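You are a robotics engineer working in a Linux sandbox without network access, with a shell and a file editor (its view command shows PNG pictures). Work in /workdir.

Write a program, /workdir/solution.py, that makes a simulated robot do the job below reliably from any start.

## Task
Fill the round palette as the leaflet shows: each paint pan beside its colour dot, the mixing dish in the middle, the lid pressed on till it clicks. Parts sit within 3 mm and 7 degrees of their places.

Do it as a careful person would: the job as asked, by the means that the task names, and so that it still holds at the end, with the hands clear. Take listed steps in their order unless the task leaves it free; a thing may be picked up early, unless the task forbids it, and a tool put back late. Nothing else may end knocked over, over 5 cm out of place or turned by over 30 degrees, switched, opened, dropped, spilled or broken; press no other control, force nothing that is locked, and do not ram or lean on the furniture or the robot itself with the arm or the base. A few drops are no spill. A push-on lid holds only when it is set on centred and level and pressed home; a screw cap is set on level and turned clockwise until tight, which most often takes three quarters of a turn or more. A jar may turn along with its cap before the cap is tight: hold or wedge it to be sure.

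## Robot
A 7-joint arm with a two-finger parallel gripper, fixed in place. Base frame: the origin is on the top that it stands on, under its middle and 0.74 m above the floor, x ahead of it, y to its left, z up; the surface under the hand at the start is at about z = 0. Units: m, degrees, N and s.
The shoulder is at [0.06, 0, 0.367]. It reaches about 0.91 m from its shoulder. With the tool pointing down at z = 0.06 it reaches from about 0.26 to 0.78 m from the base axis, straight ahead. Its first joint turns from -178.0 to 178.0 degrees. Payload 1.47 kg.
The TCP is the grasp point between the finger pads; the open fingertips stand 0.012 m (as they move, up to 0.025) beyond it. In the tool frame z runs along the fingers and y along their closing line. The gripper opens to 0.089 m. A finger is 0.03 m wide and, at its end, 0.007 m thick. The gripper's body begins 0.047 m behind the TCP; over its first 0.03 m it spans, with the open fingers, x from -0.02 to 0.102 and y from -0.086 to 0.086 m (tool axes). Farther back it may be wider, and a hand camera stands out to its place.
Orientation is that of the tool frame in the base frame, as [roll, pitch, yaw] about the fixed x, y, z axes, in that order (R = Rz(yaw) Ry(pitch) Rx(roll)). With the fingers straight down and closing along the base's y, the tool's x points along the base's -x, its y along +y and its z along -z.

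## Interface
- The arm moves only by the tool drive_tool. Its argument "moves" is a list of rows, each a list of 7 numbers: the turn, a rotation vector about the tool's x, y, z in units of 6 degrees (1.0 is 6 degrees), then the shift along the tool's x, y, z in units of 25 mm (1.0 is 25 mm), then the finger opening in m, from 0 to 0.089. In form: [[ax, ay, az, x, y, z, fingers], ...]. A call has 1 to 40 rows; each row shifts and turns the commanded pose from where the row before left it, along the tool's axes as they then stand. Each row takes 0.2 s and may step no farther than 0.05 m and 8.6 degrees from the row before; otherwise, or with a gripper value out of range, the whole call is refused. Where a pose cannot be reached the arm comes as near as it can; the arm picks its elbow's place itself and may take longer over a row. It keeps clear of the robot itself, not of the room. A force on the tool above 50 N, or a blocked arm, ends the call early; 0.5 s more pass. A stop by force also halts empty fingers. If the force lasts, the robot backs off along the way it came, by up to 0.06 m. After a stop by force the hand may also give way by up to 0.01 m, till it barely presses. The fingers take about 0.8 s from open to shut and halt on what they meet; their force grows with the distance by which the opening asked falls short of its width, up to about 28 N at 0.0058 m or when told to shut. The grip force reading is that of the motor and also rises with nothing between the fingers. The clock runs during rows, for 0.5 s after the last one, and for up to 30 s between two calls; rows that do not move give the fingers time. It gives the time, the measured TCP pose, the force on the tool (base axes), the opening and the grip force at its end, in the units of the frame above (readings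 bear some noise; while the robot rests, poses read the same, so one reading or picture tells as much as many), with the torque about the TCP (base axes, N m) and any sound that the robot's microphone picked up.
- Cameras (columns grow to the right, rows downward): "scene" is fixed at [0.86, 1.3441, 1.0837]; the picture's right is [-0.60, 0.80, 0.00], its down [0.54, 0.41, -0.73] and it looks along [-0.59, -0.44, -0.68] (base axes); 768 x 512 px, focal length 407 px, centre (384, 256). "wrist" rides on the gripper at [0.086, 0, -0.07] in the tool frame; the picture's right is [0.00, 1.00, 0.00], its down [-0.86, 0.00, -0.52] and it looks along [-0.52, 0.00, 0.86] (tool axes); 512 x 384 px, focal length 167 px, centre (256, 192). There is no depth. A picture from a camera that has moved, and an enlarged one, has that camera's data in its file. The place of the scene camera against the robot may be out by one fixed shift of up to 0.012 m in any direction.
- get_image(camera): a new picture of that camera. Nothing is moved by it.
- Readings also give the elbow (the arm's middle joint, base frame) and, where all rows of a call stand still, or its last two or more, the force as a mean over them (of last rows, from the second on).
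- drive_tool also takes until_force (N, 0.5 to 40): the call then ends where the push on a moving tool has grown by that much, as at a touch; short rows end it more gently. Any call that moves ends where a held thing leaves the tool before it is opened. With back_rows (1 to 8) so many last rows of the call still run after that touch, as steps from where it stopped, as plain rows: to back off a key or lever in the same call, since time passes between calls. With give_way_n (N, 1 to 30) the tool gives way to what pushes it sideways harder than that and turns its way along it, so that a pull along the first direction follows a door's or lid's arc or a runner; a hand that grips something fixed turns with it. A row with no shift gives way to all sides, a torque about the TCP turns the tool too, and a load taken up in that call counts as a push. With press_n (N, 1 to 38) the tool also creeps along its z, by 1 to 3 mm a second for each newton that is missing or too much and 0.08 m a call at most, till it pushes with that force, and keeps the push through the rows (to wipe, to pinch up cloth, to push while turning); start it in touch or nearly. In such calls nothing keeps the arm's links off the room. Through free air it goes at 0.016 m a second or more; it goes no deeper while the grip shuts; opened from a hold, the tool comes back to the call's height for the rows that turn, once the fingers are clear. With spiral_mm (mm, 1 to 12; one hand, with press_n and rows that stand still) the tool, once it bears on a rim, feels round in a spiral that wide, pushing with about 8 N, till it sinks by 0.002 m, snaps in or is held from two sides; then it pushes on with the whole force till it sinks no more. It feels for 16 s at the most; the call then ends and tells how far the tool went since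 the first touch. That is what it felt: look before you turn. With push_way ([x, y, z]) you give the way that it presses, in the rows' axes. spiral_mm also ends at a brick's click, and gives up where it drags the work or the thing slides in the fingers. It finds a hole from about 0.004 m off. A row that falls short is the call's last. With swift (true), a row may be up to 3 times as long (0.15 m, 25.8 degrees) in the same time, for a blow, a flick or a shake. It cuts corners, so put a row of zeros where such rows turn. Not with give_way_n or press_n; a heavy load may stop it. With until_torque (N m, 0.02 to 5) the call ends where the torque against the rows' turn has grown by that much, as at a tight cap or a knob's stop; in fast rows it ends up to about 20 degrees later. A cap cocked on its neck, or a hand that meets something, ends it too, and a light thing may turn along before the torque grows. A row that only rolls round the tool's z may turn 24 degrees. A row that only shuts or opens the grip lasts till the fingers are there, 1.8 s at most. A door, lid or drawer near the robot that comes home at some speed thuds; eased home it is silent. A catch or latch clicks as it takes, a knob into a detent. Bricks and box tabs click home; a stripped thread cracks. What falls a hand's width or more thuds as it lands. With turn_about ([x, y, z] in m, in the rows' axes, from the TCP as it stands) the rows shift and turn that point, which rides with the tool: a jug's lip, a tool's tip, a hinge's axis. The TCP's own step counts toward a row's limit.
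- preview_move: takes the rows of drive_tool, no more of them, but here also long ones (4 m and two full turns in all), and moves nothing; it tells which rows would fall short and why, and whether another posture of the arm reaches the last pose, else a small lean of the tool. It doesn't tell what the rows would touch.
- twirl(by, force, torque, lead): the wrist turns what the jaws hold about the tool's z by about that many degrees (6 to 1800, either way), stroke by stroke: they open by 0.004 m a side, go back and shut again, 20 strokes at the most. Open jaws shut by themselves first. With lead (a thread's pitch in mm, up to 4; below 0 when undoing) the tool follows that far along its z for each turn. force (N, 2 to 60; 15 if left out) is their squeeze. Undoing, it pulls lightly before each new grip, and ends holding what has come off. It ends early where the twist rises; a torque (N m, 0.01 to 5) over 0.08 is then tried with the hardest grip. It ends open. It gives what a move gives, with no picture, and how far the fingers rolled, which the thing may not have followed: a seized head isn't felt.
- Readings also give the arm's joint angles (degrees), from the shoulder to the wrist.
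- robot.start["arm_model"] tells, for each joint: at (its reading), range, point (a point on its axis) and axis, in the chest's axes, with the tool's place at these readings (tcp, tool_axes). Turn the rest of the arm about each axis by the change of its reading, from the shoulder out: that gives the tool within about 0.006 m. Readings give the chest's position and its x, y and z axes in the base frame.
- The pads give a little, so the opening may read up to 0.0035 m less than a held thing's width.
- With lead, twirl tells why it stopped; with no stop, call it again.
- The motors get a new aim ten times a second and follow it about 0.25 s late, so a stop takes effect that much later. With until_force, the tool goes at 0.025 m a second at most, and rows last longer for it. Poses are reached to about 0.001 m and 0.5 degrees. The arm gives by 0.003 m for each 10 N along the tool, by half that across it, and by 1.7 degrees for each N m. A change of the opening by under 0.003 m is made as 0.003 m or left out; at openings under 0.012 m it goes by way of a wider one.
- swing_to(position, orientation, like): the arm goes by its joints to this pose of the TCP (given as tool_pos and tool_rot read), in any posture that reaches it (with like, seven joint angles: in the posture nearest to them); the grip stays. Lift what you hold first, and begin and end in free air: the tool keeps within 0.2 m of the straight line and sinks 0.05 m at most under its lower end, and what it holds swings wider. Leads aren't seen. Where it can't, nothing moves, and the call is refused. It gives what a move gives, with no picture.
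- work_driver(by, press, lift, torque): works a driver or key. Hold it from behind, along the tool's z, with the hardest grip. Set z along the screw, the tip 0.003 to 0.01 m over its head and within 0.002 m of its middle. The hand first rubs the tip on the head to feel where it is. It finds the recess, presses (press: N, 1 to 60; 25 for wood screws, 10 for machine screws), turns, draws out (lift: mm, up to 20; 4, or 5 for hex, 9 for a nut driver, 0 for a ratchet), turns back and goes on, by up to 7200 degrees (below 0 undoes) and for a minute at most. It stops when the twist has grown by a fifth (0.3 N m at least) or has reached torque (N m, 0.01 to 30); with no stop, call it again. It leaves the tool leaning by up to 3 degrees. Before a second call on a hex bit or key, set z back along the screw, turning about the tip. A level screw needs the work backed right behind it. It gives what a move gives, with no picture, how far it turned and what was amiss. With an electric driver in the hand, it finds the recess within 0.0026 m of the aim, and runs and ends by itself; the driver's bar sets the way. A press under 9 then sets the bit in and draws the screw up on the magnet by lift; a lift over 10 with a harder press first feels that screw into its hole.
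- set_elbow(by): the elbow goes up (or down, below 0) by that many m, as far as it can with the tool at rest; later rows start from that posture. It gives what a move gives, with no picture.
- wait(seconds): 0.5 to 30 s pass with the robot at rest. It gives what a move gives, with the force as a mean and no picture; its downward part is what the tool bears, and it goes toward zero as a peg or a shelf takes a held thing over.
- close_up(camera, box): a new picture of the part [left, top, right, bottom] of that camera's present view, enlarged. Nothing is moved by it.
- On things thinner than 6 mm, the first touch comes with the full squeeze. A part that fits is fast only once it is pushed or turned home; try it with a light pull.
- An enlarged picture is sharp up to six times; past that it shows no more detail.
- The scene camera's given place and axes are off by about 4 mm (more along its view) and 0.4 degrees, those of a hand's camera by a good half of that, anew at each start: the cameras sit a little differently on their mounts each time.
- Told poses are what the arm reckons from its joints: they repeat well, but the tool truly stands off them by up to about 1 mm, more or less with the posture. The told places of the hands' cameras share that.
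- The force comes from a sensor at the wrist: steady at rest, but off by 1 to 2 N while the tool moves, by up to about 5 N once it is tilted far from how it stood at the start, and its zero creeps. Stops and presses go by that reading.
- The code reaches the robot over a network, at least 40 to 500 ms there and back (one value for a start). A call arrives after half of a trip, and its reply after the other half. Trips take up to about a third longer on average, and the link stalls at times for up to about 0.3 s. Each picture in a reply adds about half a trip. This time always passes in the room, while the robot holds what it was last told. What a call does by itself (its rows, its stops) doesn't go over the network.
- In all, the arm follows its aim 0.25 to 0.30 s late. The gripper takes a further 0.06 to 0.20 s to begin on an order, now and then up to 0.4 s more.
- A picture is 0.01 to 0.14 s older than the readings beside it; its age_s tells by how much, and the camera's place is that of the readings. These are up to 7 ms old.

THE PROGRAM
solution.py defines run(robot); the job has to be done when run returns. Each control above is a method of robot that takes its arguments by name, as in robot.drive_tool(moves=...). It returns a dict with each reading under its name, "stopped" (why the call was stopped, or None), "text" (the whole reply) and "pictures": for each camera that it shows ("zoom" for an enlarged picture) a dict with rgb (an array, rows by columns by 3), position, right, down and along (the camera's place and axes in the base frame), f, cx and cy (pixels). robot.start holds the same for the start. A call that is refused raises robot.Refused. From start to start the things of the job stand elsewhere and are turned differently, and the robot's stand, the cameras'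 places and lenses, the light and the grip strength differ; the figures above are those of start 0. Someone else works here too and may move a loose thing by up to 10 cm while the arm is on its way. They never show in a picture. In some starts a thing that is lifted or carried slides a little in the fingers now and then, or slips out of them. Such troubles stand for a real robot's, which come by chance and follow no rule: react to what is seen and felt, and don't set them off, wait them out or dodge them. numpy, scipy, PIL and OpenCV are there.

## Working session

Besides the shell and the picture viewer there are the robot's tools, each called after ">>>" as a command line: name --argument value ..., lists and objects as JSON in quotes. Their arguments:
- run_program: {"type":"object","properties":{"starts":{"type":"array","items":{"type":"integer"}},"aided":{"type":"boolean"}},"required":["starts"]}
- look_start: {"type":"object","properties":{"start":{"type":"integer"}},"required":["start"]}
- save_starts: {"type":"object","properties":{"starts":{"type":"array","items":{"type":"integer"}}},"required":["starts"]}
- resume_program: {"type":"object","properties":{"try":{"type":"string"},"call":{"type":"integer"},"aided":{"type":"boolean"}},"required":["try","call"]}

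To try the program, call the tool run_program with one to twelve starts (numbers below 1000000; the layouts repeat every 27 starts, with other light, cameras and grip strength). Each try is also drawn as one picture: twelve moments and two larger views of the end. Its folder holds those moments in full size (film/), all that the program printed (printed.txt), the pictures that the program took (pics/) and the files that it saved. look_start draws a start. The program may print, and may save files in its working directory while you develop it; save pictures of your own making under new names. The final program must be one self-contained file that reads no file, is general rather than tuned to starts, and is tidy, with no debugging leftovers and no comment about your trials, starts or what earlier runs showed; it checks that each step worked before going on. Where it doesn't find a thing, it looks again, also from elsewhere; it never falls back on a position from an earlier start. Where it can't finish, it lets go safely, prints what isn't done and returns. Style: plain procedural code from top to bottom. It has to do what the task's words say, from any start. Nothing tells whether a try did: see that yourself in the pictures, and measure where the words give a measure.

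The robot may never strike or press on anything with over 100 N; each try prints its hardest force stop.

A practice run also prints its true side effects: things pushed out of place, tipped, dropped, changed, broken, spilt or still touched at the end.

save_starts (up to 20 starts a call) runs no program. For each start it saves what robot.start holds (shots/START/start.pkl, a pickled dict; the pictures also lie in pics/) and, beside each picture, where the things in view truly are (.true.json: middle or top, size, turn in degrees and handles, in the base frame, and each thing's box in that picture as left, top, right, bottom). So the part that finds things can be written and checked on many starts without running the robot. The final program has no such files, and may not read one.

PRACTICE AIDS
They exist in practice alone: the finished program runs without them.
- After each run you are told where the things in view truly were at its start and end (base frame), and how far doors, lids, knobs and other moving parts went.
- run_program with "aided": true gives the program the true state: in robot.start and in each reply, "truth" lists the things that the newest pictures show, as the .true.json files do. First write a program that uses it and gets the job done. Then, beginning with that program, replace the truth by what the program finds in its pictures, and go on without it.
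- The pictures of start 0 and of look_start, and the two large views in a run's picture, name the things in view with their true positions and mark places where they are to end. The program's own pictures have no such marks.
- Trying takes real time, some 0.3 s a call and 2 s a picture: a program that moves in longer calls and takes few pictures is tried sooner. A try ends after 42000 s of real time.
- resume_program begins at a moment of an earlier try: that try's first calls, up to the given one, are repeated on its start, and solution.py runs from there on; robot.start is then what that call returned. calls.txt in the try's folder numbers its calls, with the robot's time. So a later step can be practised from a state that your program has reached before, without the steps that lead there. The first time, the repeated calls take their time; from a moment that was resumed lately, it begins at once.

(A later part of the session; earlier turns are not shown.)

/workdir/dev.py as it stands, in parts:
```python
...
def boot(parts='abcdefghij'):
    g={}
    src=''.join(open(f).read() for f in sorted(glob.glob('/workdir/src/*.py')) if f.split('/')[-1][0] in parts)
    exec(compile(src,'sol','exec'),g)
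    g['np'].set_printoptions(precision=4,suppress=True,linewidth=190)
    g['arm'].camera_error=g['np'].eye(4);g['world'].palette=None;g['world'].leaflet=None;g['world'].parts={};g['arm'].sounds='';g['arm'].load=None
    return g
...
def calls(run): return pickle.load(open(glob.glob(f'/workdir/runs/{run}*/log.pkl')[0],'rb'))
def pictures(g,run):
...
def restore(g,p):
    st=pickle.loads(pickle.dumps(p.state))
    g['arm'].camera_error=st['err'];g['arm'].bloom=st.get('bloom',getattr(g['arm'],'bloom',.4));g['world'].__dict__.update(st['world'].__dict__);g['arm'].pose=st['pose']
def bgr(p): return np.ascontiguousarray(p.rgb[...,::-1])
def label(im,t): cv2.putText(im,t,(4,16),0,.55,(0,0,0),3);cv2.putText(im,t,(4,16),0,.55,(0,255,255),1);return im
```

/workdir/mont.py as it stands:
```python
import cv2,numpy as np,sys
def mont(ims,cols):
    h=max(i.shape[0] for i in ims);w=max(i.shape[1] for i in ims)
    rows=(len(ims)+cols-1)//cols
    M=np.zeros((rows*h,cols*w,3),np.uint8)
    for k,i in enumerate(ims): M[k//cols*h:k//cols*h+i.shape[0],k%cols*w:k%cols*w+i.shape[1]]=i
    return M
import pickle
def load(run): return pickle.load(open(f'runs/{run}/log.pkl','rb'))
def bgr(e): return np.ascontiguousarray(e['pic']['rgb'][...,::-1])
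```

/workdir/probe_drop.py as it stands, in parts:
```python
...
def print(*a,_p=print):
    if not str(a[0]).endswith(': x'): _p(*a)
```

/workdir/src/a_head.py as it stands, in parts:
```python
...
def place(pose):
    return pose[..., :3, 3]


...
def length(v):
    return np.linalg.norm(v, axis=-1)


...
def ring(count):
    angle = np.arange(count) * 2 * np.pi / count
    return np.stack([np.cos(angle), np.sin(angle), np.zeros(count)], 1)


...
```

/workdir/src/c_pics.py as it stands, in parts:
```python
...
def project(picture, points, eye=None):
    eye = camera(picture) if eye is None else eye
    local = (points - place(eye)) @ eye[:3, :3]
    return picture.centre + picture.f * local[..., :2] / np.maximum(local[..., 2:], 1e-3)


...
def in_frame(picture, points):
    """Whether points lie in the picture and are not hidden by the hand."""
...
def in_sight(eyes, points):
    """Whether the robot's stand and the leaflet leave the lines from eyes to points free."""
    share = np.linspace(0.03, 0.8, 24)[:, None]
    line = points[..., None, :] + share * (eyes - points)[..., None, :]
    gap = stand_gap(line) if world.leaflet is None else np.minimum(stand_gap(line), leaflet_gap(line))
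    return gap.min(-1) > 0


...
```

```bash
cd /workdir && grep -h DROP runs/017*/notes.txt | awk '{$1="";$2="";$3="";print}' | cut -c1-80; python3 - <<'E'
from dev import *
for r in('28','30','34','41'):
    T=calls('017_start'+r)[-1]['T']
    print(r,[(n.split()[0],t['tilt']) for n,t in T.items() if 'pan' in n and t['tilt']>3])
E
grep -h "left the tool" runs/01[4567]*/notes.txt | cut -c1-90
```

```text
   yellow [0.526, -0.345, 0.022] tilt 90 from palette 202
   orange [0.297, -0.354, 0.032] tilt 12 from palette 65
   pink [0.583, -0.296, 0.018] tilt 180 from palette 253
   blue [0.42, -0.316, 0.032] tilt 22 from palette 92
   green [0.389, -0.321, 0.035] tilt 180 from palette 63
   gold [0.426, -0.407, 0.018] tilt 0 from palette 145
   brown [0.592, -0.264, 0.023] tilt 39 from palette 264
   grey [0.269, -0.418, 0.018] tilt 0 from palette 134
   orange [0.325, -0.258, 0.027] tilt 90 from palette 141
   pink [0.316, -0.162, 0.039] tilt 34 from palette 44
   purple [0.371, -0.082, 0.035] tilt 0 from palette 79
   teal [0.465, 0.03, 0.018] tilt 0 from palette 221
   green [0.342, -0.232, 0.018] tilt 180 from palette 120
   brown [0.471, -0.06, 0.018] tilt 180 from palette 179
   yellow [0.485, 0.168, 0.018] tilt 0 from palette 152
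   red [0.502, 0.039, 0.033] tilt 17 from palette 61
   pink [0.509, 0.237, 0.018] tilt 0 from palette 225
   blue [0.582, 0.043, 0.022] tilt 90 from palette 141
   teal [0.395, 0.175, 0.018] tilt 0 from palette 161
   green [0.541, 0.139, 0.018] tilt 0 from palette 153
   brown [0.594, 0.211, 0.018] tilt 0 from palette 242
   grey [0.279, 0.015, 0.018] tilt 0 from palette 164
   yellow [0.487, 0.037, 0.035] tilt 0 from palette 45
   orange [0.33, -0.047, 0.018] tilt 0 from palette 134
   red [0.541, -0.06, 0.018] tilt 180 from palette 126
   pink [0.419, 0.068, 0.035] tilt 0 from palette 53
   purple [0.348, 0.123, 0.018] tilt 0 from palette 140
   blue [0.631, 0.108, 0.018] tilt 180 from palette 205
   teal [0.444, 0.15, 0.018] tilt 0 from palette 128
   green [0.289, 0.049, 0.022] tilt 90 from palette 158
28 [('yellow', 90), ('pink', 180), ('green', 180)]
30 [('green', 180), ('brown', 180), ('orange', 90)]
34 [('blue', 90)]
41 [('red', 180), ('blue', 180), ('green', 90)]
 412  726.8 !! set_fingers<take stopped in row 1: the held thing left the tool; the comman
 426  752.6 !! carry<take stopped in row 5: the held thing left the tool; the commanded po
 458  813.4 !! carry<deliver stopped in row 37: the held thing left the tool; the commande
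 221  377.2 !! carry<deliver stopped in row 7: the held thing left the tool; the commanded
 262  452.6 !! carry<deliver stopped in row 16: the held thing left the tool; the commande
 425  788.5 !! carry<take stopped in row 5: the held thing left the tool; the commanded po
2661 4760.9 !! carry<carry stopped in row 5: the held thing left the tool; the commanded p
3368 5874.4 !! carry<carry stopped in row 11: the held thing left the tool; the commanded 
4210 7402.4 !! carry<carry stopped in row 5: the held thing left the tool; the commanded p
 545  859.9 !! carry<deliver stopped in row 11: the held thing left the tool; the commande
```

```bash
cd /workdir && cat > t_over.py <<'E'
from dev import *
g=boot();globals().update(g)
import os
def overturned(run):
    "pictures that show an overturned pan: (picture, name, truth)"
    for p in pictures(g,run):
        restore(g,p)
        for n,t in p.T.items():
            c=np.array(t['centre'])
            if 'pan' in n and t['tilt']>60 and p.state['load']!=n.split()[0] and length(c-place(p.told))<.36 and in_frame(p,c+ring(8)*.025).all() and in_sight(place(p.told),c): yield p,n.split()[0],t
if __name__=='__main__':
    keep=[];ims=[]
    for run in sys.argv[1:]:
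        count={}
        for p,n,t in overturned(run):
            k=(n,tuple(t['centre']));count[k]=count.get(k,0)+1
            if count[k]<=12: keep.append((run,p,n,t))
            if count[k] in(1,2,4):
                u,v=project(p,np.array(t['centre']));r=.04*p.f/length(place(p.told)-t['centre'])
                im=cv2.resize(cv2.getRectSubPix(bgr(p),(int(2*r),int(2*r)),(u,v)),(240,240),interpolation=cv2.INTER_CUBIC)
                ims.append(label(im,f"{run[-2:]} {p.i} {n} {t['tilt']}"))
    pickle.dump(keep,open('over.pkl','wb'));print(len(keep),len(ims))
    while len(ims)%6: ims.append(ims[0]*0)
    cv2.imwrite('m1.png',np.vstack([np.hstack(ims[k:k+6]) for k in range(0,min(len(ims),36),6)]))
E
python3 t_over.py 017_start34 017_start41 017_start30 017_start28
```

```text
228 76
```

View /workdir/m1.png

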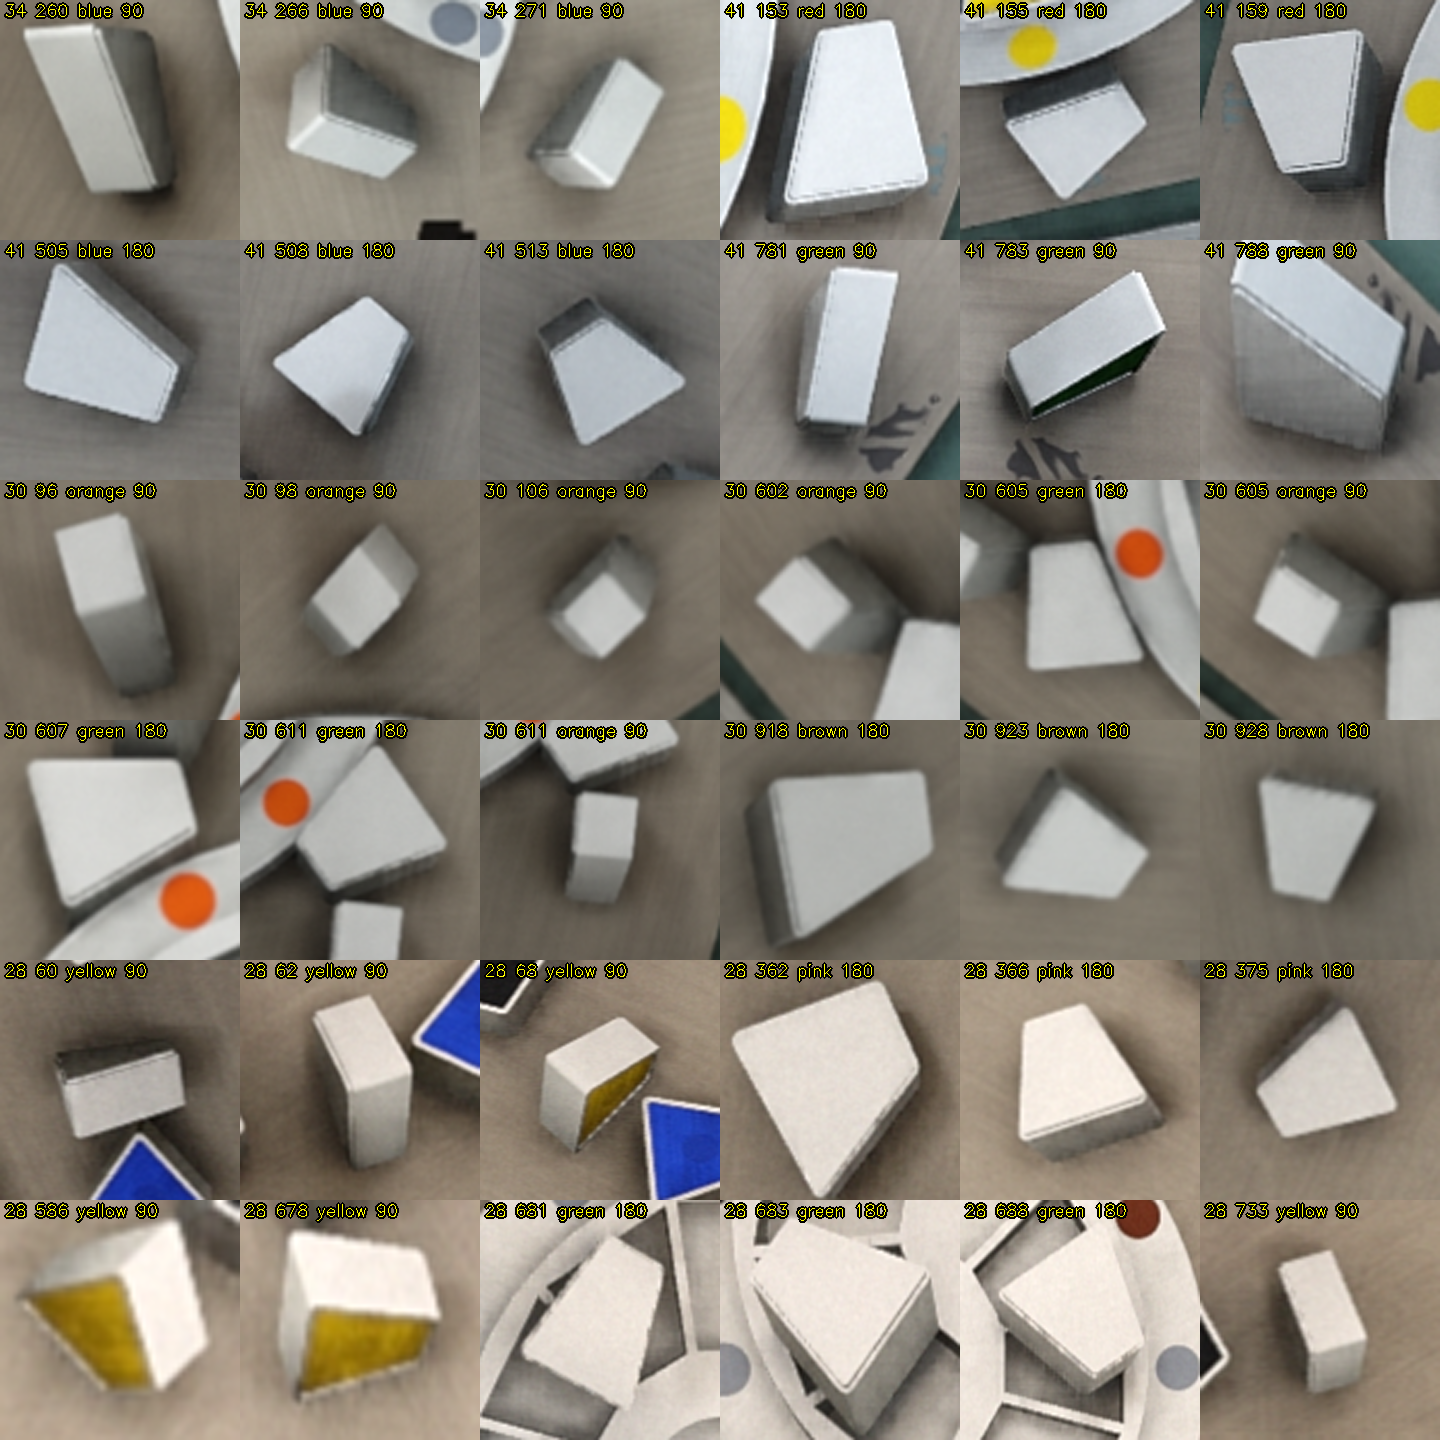

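```bash
cd /workdir && wc -l src/*.py && cat src/a_head.py src/b_room.py src/c_pics.py
```

```text
  180 src/a_head.py
  236 src/b_room.py
  113 src/c_pics.py
  178 src/d_pal.py
  170 src/e_parts.py
  138 src/f_know.py
  192 src/f_plan.py
   66 src/g_setup.py
  146 src/h_move.py
  188 src/i_task.py
 1607 total
"""Fill the round palette: twelve paint pans, the mixing dish, then the lid.

Poses are 4x4 matrices in the base frame; lengths are in metres. A part's own frame
has its origin in the middle of its top and z up; a pan's y points to its wide end.
"""
from types import SimpleNamespace

import cv2
import numpy as np
from scipy.ndimage import gaussian_filter1d
from scipy.optimize import least_squares, linear_sum_assignment
from scipy.spatial.transform import Rotation

MM = 0.001
DEG = np.pi / 180
UP = np.array([0.0, 0.0, 1.0])

# The paints in the leaflet's order, which is clockwise round the palette (RGB against white).
PAINTS = {
    "yellow": (0.98, 0.90, 0.10), "orange": (0.96, 0.43, 0.10), "red": (0.85, 0.12, 0.11),
    "pink": (0.98, 0.40, 0.73), "purple": (0.40, 0.16, 0.65), "blue": (0.11, 0.24, 0.76),
    "teal": (0.10, 0.65, 0.69), "green": (0.20, 0.62, 0.15), "gold": (0.72, 0.56, 0.14),
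    "brown": (0.40, 0.18, 0.12), "grey": (0.57, 0.59, 0.64), "black": (0.10, 0.10, 0.11),
}

# The kit. The palette's frame lies in the plane of its dots, with x through the yellow dot.
DOT_RING, DOT_RADIUS, DOT_HEIGHT = 96 * MM, 7.3 * MM, 21 * MM
PALETTE_RADIUS, RING_RADIUS, PALETTE_FOOT, WALL_TOP = 106 * MM, 85 * MM, -12 * MM, 5 * MM
POCKET_RING = 59 * MM
BOARD_TOP = DOT_HEIGHT + PALETTE_FOOT
PAN_LENGTH, PAN_WIDTH, PAN_TAPER, PAN_RIM = 36.2 * MM, 27.5 * MM, 15 * DEG, 1.3 * MM
DISH_RADIUS = 27.4 * MM
KNOB_RADIUS, KNOB_HEIGHT, LID_RADIUS = 11.9 * MM, 18 * MM, 88.5 * MM
HEIGHT = {"pan": 17 * MM, "dish": 22 * MM, "lid": 48 * MM}
SEATED_TOP = {"pan": 16 * MM, "dish": 21 * MM, "lid": 47 * MM}
LEAFLET_WIDTH = 0.42

# The robot.
SHOULDER = np.array([0.06, 0.0, 0.367])
UPPER_ARM = np.array([0.0525, 0.0, 0.293])
FOREARM = np.array([-0.0775, 0.0, 0.3425])
WRIST_TO_TCP = np.array([-0.076, 0.0, 0.2468])
JOINT_RANGE = np.array([[-175, -116, -175, -3, -175, -95, -175], [175, 118, 175, 181, 175, 178, 175]]) * DEG
MAST = np.array([-0.10, 0.17])
WIDE_OPEN = 0.088

arm = SimpleNamespace()
world = SimpleNamespace()


class Trouble(Exception):
    """A step did not work; the caller looks again and tries anew."""


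# ---------------------------------------------------------------- geometry

def shift(x=0.0, y=0.0, z=0.0):
    x, y, z = np.broadcast_arrays(x, y, z)
    pose = np.tile(np.eye(4), x.shape + (1, 1))
    pose[..., :3, 3] = np.stack([x, y, z], -1)
    return pose


def turn(axis, angle):
    pose = np.tile(np.eye(4), np.shape(angle) + (1, 1))
    i, j = [(1, 2), (2, 0), (0, 1)]["xyz".index(axis)]
    pose[..., i, i] = pose[..., j, j] = np.cos(angle)
    pose[..., j, i] = np.sin(angle)
    pose[..., i, j] = -np.sin(angle)
    return pose


def nudge(six):
    """The pose made of a shift and a rotation vector."""
    pose = shift(*six[:3])
    pose[:3, :3] = Rotation.from_rotvec(six[3:]).as_matrix()
    return pose


def difference(a, b):
    """The shift and rotation vector that lead from pose a to pose b, in the axes of a."""
    step = np.linalg.inv(a) @ b
    return np.r_[step[:3, 3], Rotation.from_matrix(step[:3, :3]).as_rotvec()]


def downward(yaw, pitch=0.0):
    """Fingers down with the camera's side towards yaw; a positive pitch raises that side."""
    return turn("z", yaw) @ turn("x", np.pi) @ turn("y", pitch)


def place(pose):
    return pose[..., :3, 3]


def heading(pose):
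    return np.arctan2(pose[..., 1, 0], pose[..., 0, 0])


def tilt(pose):
    return np.arccos(np.clip(pose[..., 2, 2], -1, 1))


def level(pose):
    return shift(*place(pose)) @ turn("z", heading(pose))


def carry_over(pose, points):
    """Points given in a frame, expressed in the frame that the pose is given in."""
    return points @ np.swapaxes(pose[..., :3, :3], -1, -2) + pose[..., None, :3, 3]


def length(v):
    return np.linalg.norm(v, axis=-1)


def unit(v):
    return v / length(v)[..., None]


def wrap(angle):
    return (angle + np.pi) % (2 * np.pi) - np.pi


def combinations(*lists):
    return [grid.ravel() for grid in np.meshgrid(*lists, indexing="ij")]


def ring(count):
    angle = np.arange(count) * 2 * np.pi / count
    return np.stack([np.cos(angle), np.sin(angle), np.zeros(count)], 1)


# ---------------------------------------------------------------- kinematics

def forward(q):
    """The tool's pose, the elbow and the wrist for joint angles."""
    upper = shift(*SHOULDER) @ turn("z", q[..., 0]) @ turn("y", q[..., 1]) @ turn("z", q[..., 2])
    elbow = upper @ shift(*UPPER_ARM) @ turn("y", q[..., 3])
    wrist = elbow @ shift(*FOREARM) @ turn("z", q[..., 4]) @ turn("y", q[..., 5])
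    return wrist @ shift(*WRIST_TO_TCP) @ turn("z", q[..., 6] + np.pi), place(elbow), place(wrist)


def postures_with_roll(poses, roll):
    """Joint angles and their awkwardness for tool poses, with the last joint given."""
    wrist = poses @ turn("z", -roll - np.pi) @ shift(*-WRIST_TO_TCP)
    span = place(wrist) - SHOULDER
    a, b = length(UPPER_ARM), length(FOREARM)
    bend = (length(span) ** 2 - a * a - b * b) / (2 * a * b)
    straight = np.arctan2(UPPER_ARM[0], UPPER_ARM[2]) - np.arctan2(FOREARM[0], FOREARM[2])
    q4 = straight + np.arccos(np.clip(bend, -1, 1))
    from_elbow = turn("y", -q4)[..., :3, :3] @ UPPER_ARM + FOREARM
    from_wrist = np.einsum("...ij,...i->...j", wrist[..., :3, :3], span)
    sine = -from_wrist[..., 1] / from_elbow[..., 0]
    q5 = np.arcsin(np.clip(sine, -1, 1))
    q6 = wrap(np.arctan2(np.cos(q5) * from_elbow[..., 0], from_elbow[..., 2])
              - np.arctan2(from_wrist[..., 0], from_wrist[..., 2]))
    upper = wrist @ turn("y", -q6) @ turn("z", -q5) @ turn("y", -q4)
    side = np.where(upper[..., 2, 0] > 0, -1, 1)
    q1 = np.arctan2(side * upper[..., 1, 2], side * upper[..., 0, 2])
    q3 = np.arctan2(side * upper[..., 2, 1], -side * upper[..., 2, 0])
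    q = np.stack([q1, side * tilt(upper), q3, q4, q5, q6, roll + 0 * q1], -1)
    cramped = np.maximum(25 * DEG - np.minimum(q - JOINT_RANGE[0], JOINT_RANGE[1] - q), 0)
    stretched = np.maximum(55 * DEG - q4, 0)
    from_mast = length((SHOULDER + upper[..., :3, :3] @ UPPER_ARM)[..., :2] - MAST)
    cost = (8 * upper[..., 2, 1] ** 2 + 0.3 * q3 ** 2 + 0.3 * q5 ** 2
            + 12 * (cramped ** 2).sum(-1) + 12 * stretched ** 2)
    valid = ((q4 > 38 * DEG) & (bend > -1) & (np.abs(sine) < 1) & (from_mast > 0.17)
             & (cramped < 21 * DEG).all(-1) & (np.abs(q[..., 1]) < 100 * DEG))
    return q, np.where(valid, cost, np.inf)


def inverse(poses):
    """The easiest elbow-up joint angles for each pose, and how awkward they are (inf: none)."""
    each = np.arange(len(poses))
    roll = np.zeros(len(poses))
    for offsets in (np.linspace(-168, 168, 43), np.linspace(-6, 6, 9), np.linspace(-1, 1, 7)):
        q, cost = postures_with_roll(poses[:, None], roll[:, None] + offsets * DEG)
        best = cost.argmin(1)
        roll = q[each, best, 6]
    return q[each, best], cost[each, best]


# ---------------------------------------------------------------- room for the hand

FINGER_HALF, FINGER_THICK = 15.5 * MM, 7 * MM
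TALLEST = 0.28
STAND_OFF = 0.09


def fingertip(opening):
    """How far the fingertips stand beyond the TCP."""
    return np.interp(opening, [0, 0.02, 0.036, 0.046, 0.056, 0.07, 0.089],
                     [0.0243, 0.0254, 0.0246, 0.0234, 0.0221, 0.019, 0.0122])


def balls(xs, ys, zs, radius):
    x, y, z = combinations(xs, ys, zs)
    return np.stack([x, y, z, radius + 0 * x], 1) * MM


def hand_shape(opening, fine=False):
    """The hand as balls (x, y, z, radius) in the tool's frame."""
    half, tip = opening / 2 / MM, fingertip(opening) / MM
    sides = np.array([-1.0, 1.0])
    across = np.linspace(-FINGER_HALF, FINGER_HALF, 11 if fine else 3) / MM
    along = tip - (np.arange(0, 21, 2.5) if fine else np.array([0, 20]))
    return np.vstack([
        balls(across, np.outer(sides, [half, half + FINGER_THICK / MM]).ravel(), along, 0),
        balls([-9, 9], sides * (half + 7), [tip - 17, tip - 30, -20], 7),
        balls([0], np.outer(sides, [half + 10, 45 + half / 2]).ravel(), [-36, -55, -75], 16),
        balls([-10, 16], [-39, -13, 13, 39], [-60, -85], 15),
        balls([-18, 18], [-34, 0, 34], [-110, -138], 21),
        balls([-44], [-8, 8], [-94, -110], 15),
        balls([92], [0], [-83], 24),
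        balls([65], [0], [-106], 16),
        balls([0], [0], [-170, -210, -250, -280], 48),
    ])


def part_shape(kind):
    """The foot and top of a part as balls in its own frame."""
    if kind == "pan":
        outline = pan_outline(0.0, 3)[0]
    else:
        outline = ring(16) * (DISH_RADIUS if kind == "dish" else LID_RADIUS)
    return np.c_[np.vstack([outline - UP * HEIGHT[kind], outline - UP * HEIGHT[kind] * 0.6]), np.zeros(2 * len(outline))]


def pan_outline(inset, per_side, corner=0.0):
    """Points on the top outline of a pan, and the outward directions there."""
    half = PAN_LENGTH / 2 - inset
    middle = PAN_WIDTH / 2 - inset / np.cos(PAN_TAPER)
    narrow, wide = middle - half * np.tan(PAN_TAPER), middle + half * np.tan(PAN_TAPER)
    corners = np.array([[-narrow, -half, 0], [narrow, -half, 0], [wide, half, 0], [-wide, half, 0]])
    points, outward = [], []
    for a, b in zip(corners, np.roll(corners, -1, 0)):
        way = unit(b - a)
        points.append(np.linspace(a + corner * way, b - corner * way, per_side))
        outward.append(np.tile(np.cross(way, UP), (per_side, 1)))
    return np.vstack(points), np.vstack(outward)


def solid_gap(*excess):
    """Distance to a solid, from how far a point exceeds its bounds in directions square to each other."""
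    excess = np.stack(excess)
    return np.sqrt((np.maximum(excess, 0) ** 2).sum(0)) + np.minimum(excess.max(0), 0)


def part_gap(part, points):
    x, y, z = carry_over(np.linalg.inv(part.pose), points).T
    height = np.abs(z + HEIGHT[part.kind] / 2) - HEIGHT[part.kind] / 2
    if part.kind == "pan":
        side = (np.abs(x) - PAN_WIDTH / 2) * np.cos(PAN_TAPER) - y * np.sin(PAN_TAPER)
        return solid_gap(np.maximum(side, np.abs(y) - PAN_LENGTH / 2), height)
    if part.kind == "dish":
        return solid_gap(np.hypot(x, y) - DISH_RADIUS, height)
    return np.minimum(solid_gap(np.hypot(x, y) - KNOB_RADIUS, height),
                      solid_gap(np.hypot(x, y) - LID_RADIUS, z + KNOB_HEIGHT))


def stand_gap(points):
    """Distance to the robot's own stand: plate, foot, column and mast."""
    x, y, z = np.moveaxis(points, -1, 0)
    return np.min([solid_gap(np.abs(x) - 0.138, np.abs(y - 0.045) - 0.175, np.abs(z - 0.088) - 0.018),
                   solid_gap(np.hypot(x, y) - 0.11, z - 0.07),
                   solid_gap(np.hypot(x - SHOULDER[0], y) - 0.07, z - 0.45),
                   np.hypot(x - MAST[0], y - MAST[1]) - 0.05], 0)


def leaflet_gap(points):
    """Distance to the leaflet and to the wall behind it. Until it is measured, it may stand anywhere."""
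    leaflet = world.leaflet
    if leaflet is None:
        return points[..., 2] - TALLEST
    x, y, z = np.moveaxis(carry_over(np.linalg.inv(leaflet.pose), points), -1, 0)
    face = z * np.cos(leaflet.slope) - y * np.sin(leaflet.slope)
    return np.minimum(solid_gap(np.abs(x) - leaflet.half_width, np.maximum(face, z - TALLEST)),
                      np.maximum(leaflet.depth - y, z - TALLEST - 0.1))


def room_gap(points, skip=()):
    """Distance from points to the nearest thing, but for the things named in skip."""
    flat = points.reshape(-1, 3)
    gap = np.minimum(stand_gap(flat) - 4 * MM, leaflet_gap(flat) - 6 * MM)
    low = np.flatnonzero(flat[:, 2] < 0.13)
    if world.palette is not None and "palette" not in skip:
        x, y, z = (flat[low] - place(world.palette)).T
        gap[low] = np.minimum(gap[low], solid_gap(np.hypot(x, y) - PALETTE_RADIUS, z - WALL_TOP))
    for part in world.parts.values():
        if part.name not in skip and part.pose is not None:
            near = low[length(flat[low] - place(part.pose)) < (0.18 if part.kind == "lid" else 0.09)]
            gap[near] = np.minimum(gap[near], part_gap(part, flat[near]))
    return gap.reshape(points.shape[:-1])


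def clearance(poses, shape, skip=(), floor=0.0):
    """The least room round a shape at each pose. Only fingertips and parts may go lower than the board's top."""
    points = carry_over(poses, shape[:, :3])
    above = points[..., 2] - np.maximum(floor, BOARD_TOP * (shape[:, 3] > 0))
    return (np.minimum(room_gap(points, skip), above) - shape[:, 3]).min(-1)


def arm_clearance(q):
    """The least room round the hand and forearm, given that a loose thing may stand anywhere."""
    tool, elbow, wrist = forward(q)
    forearm = np.stack([wrist, (2 * wrist + elbow) / 3], -2)
    return np.minimum(clearance(tool, hand_shape(arm.opening), floor=BOARD_TOP + HEIGHT["lid"]),
                      (room_gap(forearm) - 0.05).min(-1))


# ---------------------------------------------------------------- motion

def note(reply):
    arm.reply = reply
    arm.pose = shift(*reply["tool_pos"])
    arm.pose[:3, :3] = Rotation.from_euler("xyz", reply["tool_rot"], degrees=True).as_matrix()
    arm.q = np.array(reply["joint angles"]) * DEG
    arm.sounds += str(reply.get("heard", ""))


def between(a, b, count):
    """Evenly spaced poses from just after a to b."""
    share = np.arange(1, count + 1)[:, None] / count
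    poses = shift(*(place(a) + share * (place(b) - place(a))).T)
    poses[:, :3, :3] = a[:3, :3] @ Rotation.from_rotvec(share * difference(a, b)[3:]).as_matrix()
    return poses


def rows_through(poses, step, sweep=8 * DEG):
    rows, here = [], arm.aim
    for goal in poses:
        move = difference(here, goal)
        count = int(np.ceil(max(length(move[:3]) / step, length(move[3:]) / sweep, 1e-6)))
        for pose in between(here, goal, count):
            move = difference(here, pose)
            rows.append([*(move[3:] / (6 * DEG)).tolist(), *(move[:3] / 0.025).tolist(), float(arm.opening)])
            here = pose
    return rows


def in_reach(*poses):
    return "would fall short" not in arm.robot.preview_move(moves=rows_through(poses, 1.0, np.pi))


def drive(*poses, step=0.03, **options):
    """Move the tool through poses in straight lines. Tells whether it came to the end unhindered."""
    rows = rows_through(poses, step)
    for first in range(0, len(rows), 40):
        note(arm.robot.drive_tool(moves=rows[first:first + 40], **options))
        if arm.reply["stopped"]:
            break
    arrived = not arm.reply["stopped"] and length(place(arm.pose) - place(poses[-1])) < 4 * MM
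    arm.aim = poses[-1] if arrived else arm.pose
    return arrived


def set_fingers(opening):
    arm.opening = opening
    drive(arm.aim)
    return arm.reply["opening"]


def withdraw(below=0.11):
    """If the empty hand is lower than that, draw it back into free air by the clearest way."""
    if place(arm.pose)[2] > below:
        return
    back, outward = -arm.pose[:3, 2], unit(place(arm.pose) * [1, 1, 0])
    ways = np.array([between(arm.aim, shift(*unit(way) * STAND_OFF) @ arm.aim, 12)
                     for way in (UP, back, UP + back, UP + outward, UP - outward)])
    room = np.minimum(clearance(ways, hand_shape(arm.opening, fine=True)), 3 * MM).sum(1)
    way = ways[np.argmax(room - np.arange(len(ways)) * MM - np.isinf(inverse(ways[:, -1])[1]))]
    drive(*way[[0, 1, 2, 4, 7, 11]])


def clear_legs(goal):
    """Stretches of joint motion that lead to the goal, over the top where the direct way is not clear; or None."""
    def aloft(q, shoulder, elbow):
        bearing = np.arctan2(*(place(forward(q)[0]) - SHOULDER)[1::-1])
        return np.array([bearing, shoulder * DEG, 0, elbow * DEG, 0, (180 - shoulder - elbow) * DEG, q[6]])

    routes = [[]]
    for height in ((5, 125), (0, 108)):
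        routes += [[aloft((arm.q + goal) / 2, *height)], [aloft(arm.q, *height), aloft(goal, *height)]]
    needed = min(0.02, *arm_clearance(np.array([arm.q, goal]))) - 3 * MM
    for route in routes:
        legs = list(zip([arm.q] + route, route + [goal]))
        if all(arm_clearance(np.linspace(a, b, 40)).min() >= needed for a, b in legs):
            return legs
    return None


def swing(pose):
    """Take the empty hand to a pose by its joints."""
    goal, cost = inverse(pose[None])
    if not np.isfinite(cost[0]):
        raise Trouble("the pose is out of reach")
    legs = clear_legs(goal[0])
    for _ in range(2):
        if legs is None:
            withdraw(below=TALLEST)
            note(arm.robot.set_elbow(by=0.3))
            legs = clear_legs(goal[0])
    if legs is None:
        raise Trouble("there is no clear way for the hand")
    for a, b in legs:
        count = int(np.abs(b - a)[:6].max() / (50 * DEG)) + 1
        for q in np.linspace(a, b, count + 1)[1:]:
            aim = forward(q)[0]
            try:
                note(arm.robot.swing_to(position=place(aim).tolist(), like=(q / DEG).tolist(),
                                        orientation=Rotation.from_matrix(aim[:3, :3]).as_euler("xyz", True).tolist()))
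            except arm.robot.Refused as refusal:
                raise Trouble(f"the arm refuses the swing: {refusal}")
            arm.aim = arm.pose if arm.reply["stopped"] else aim
            if arm.reply["stopped"]:
                raise Trouble(f"the swing was stopped: {arm.reply['stopped']}")


# ---------------------------------------------------------------- pictures

def read_picture(raw):
    axes = np.array([raw["right"], raw["down"], raw["along"]]).T
    told = shift(*raw["position"])
    told[:3, :3] = Rotation.from_matrix(axes).as_matrix()
    return SimpleNamespace(rgb=raw["rgb"], told=told, f=raw["f"], tool=arm.pose, opening=arm.reply["opening"],
                           centre=np.array([raw["cx"], raw["cy"]]) - 0.5, size=np.array(raw["rgb"].shape[1::-1]))


def camera(picture):
    return picture.told @ arm.camera_error


def project(picture, points, eye=None):
    eye = camera(picture) if eye is None else eye
    local = (points - place(eye)) @ eye[:3, :3]
    return picture.centre + picture.f * local[..., :2] / np.maximum(local[..., 2:], 1e-3)


def rays(picture, pixels):
    flat = (pixels - picture.centre) / picture.f
    return unit(np.concatenate([flat, np.ones(flat.shape[:-1] + (1,))], -1)) @ camera(picture)[:3, :3].T


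def on_plane(picture, pixels, pose):
    """Where the rays through pixels meet the x-y plane of a pose."""
    eye, ray = place(camera(picture)), rays(picture, pixels)
    return eye + ray * (((place(pose) - eye) @ pose[:3, 2]) / (ray @ pose[:3, 2]))[..., None]


def colours_at(picture, points):
    """The picture's colours at a two-dimensional array of points."""
    pixels = project(picture, points).astype(np.float32)
    return cv2.remap(picture.rgb.astype(np.float32), pixels, None, cv2.INTER_LINEAR, borderMode=cv2.BORDER_REPLICATE)


def ground_grid(middle, half, step, height):
    offsets = np.arange(-half, half + step / 2, step)
    return np.stack(np.broadcast_arrays(middle[0] + offsets[None], middle[1] + offsets[:, None], height), -1)


def in_frame(picture, points):
    """Whether points lie in the picture and are not hidden by the hand."""
    pixels = project(picture, points)
    shown = ((pixels >= 2) & (pixels < picture.size - 3)).all(-1)
    half, tip = picture.opening / 2, fingertip(picture.opening)
    boxes = [([-0.022, 0.028], [-0.051, 0.051], [-0.048, -0.06])]
    for side in (-1, 1):
        boxes += [([-FINGER_HALF, FINGER_HALF], [side * half, side * (half + 0.009)], [-0.02, tip]),
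                  ([-0.012, 0.012], [side * half, side * (half + 0.05)], [-0.06, -0.02]),
                  ([-0.01, 0.01], [side * half, side * (half + 0.015)], [-0.02, tip - 0.01])]
    eye = place(np.linalg.inv(picture.tool) @ camera(picture))
    lines = (points - place(camera(picture))) @ picture.tool[:3, :3] + 1e-12
    for box in boxes:
        a, b = ((corner - eye) / lines for corner in np.transpose(box))
        enters, leaves = np.minimum(a, b).max(-1), np.maximum(a, b).min(-1)
        shown &= (enters > leaves) | (enters > 0.95)
    return shown


def in_sight(eyes, points):
    """Whether the robot's stand and the leaflet leave the lines from eyes to points free."""
    share = np.linspace(0.03, 0.8, 24)[:, None]
    line = points[..., None, :] + share * (eyes - points)[..., None, :]
    gap = stand_gap(line) if world.leaflet is None else np.minimum(stand_gap(line), leaflet_gap(line))
    return gap.min(-1) > 0


def snap(points=None):
    """A picture from the hand's camera, enlarged to the points if there are any."""
    if points is None:
        return read_picture(arm.robot.get_image(camera="wrist")["pictures"]["wrist"])
    size = arm.lens.size
    pixels = np.clip(project(arm.lens, points.reshape(-1, 3), arm.pose @ arm.mount), 0, size)
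    low, high = pixels.min(0), pixels.max(0)
    half = size / 2 * np.clip(((high - low) / size).max(), 1 / 6, 1)
    middle = np.clip((low + high) / 2, half, size - half)
    box = np.clip(np.r_[middle - half, middle + half], 0, np.r_[size, size])
    return read_picture(arm.robot.close_up(camera="wrist", box=box.tolist())["pictures"]["zoom"])


def snap_around(point, radius):
    return snap(point + ring(12) * radius)


def look_at(target, distance, radius, unlike=(), slant=0.0):
    """Bring the camera to see the target, at about that slant and otherwise than the unlike pictures do."""
    yaw, pitch, lean, far = combinations(np.arange(0, 360, 20) * DEG, np.array([0, 15, 30, 45, 60]) * DEG,
                                         np.array([0, 15, 30]) * DEG, [distance, distance * 1.3, distance * 1.7])
    poses = downward(yaw, pitch)
    back = (poses @ turn("y", -lean))[:, :3, 2] * -1
    eyes = target + back * far[:, None]
    poses[:, :3, 3] = eyes - poses[:, :3, :3] @ place(arm.mount)
    q, cost = inverse(poses)
    cost = (cost + 6 * (np.arccos(back[:, 2]) - slant) ** 2 + 3 * (far / distance - 1) + 0.3 * length(q - arm.q)
            + 4 * np.maximum(lean + np.arctan(0.7 * radius / far) - 42 * DEG, 0))
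    for picture in unlike:
        apart = np.arccos(np.clip(back @ unit(place(picture.told) - target), -1, 1))
        cost += 10 * np.maximum(25 * DEG - apart, 0)
        cost += 1.5 * np.maximum(70 * DEG - np.abs(wrap(yaw - heading(picture.tool))), 0)
    cost += 8 * (~in_sight(eyes[:, None], target + ring(6) * 0.025)).mean(1)
    cost[arm_clearance(q) < 0.012] = np.inf
    for best in np.argsort(cost)[:8]:
        if np.isfinite(cost[best]):
            try:
                swing(poses[best])
            except Trouble:
                continue
            return snap_around(target, radius)
    raise Trouble("the camera cannot get a view")
```

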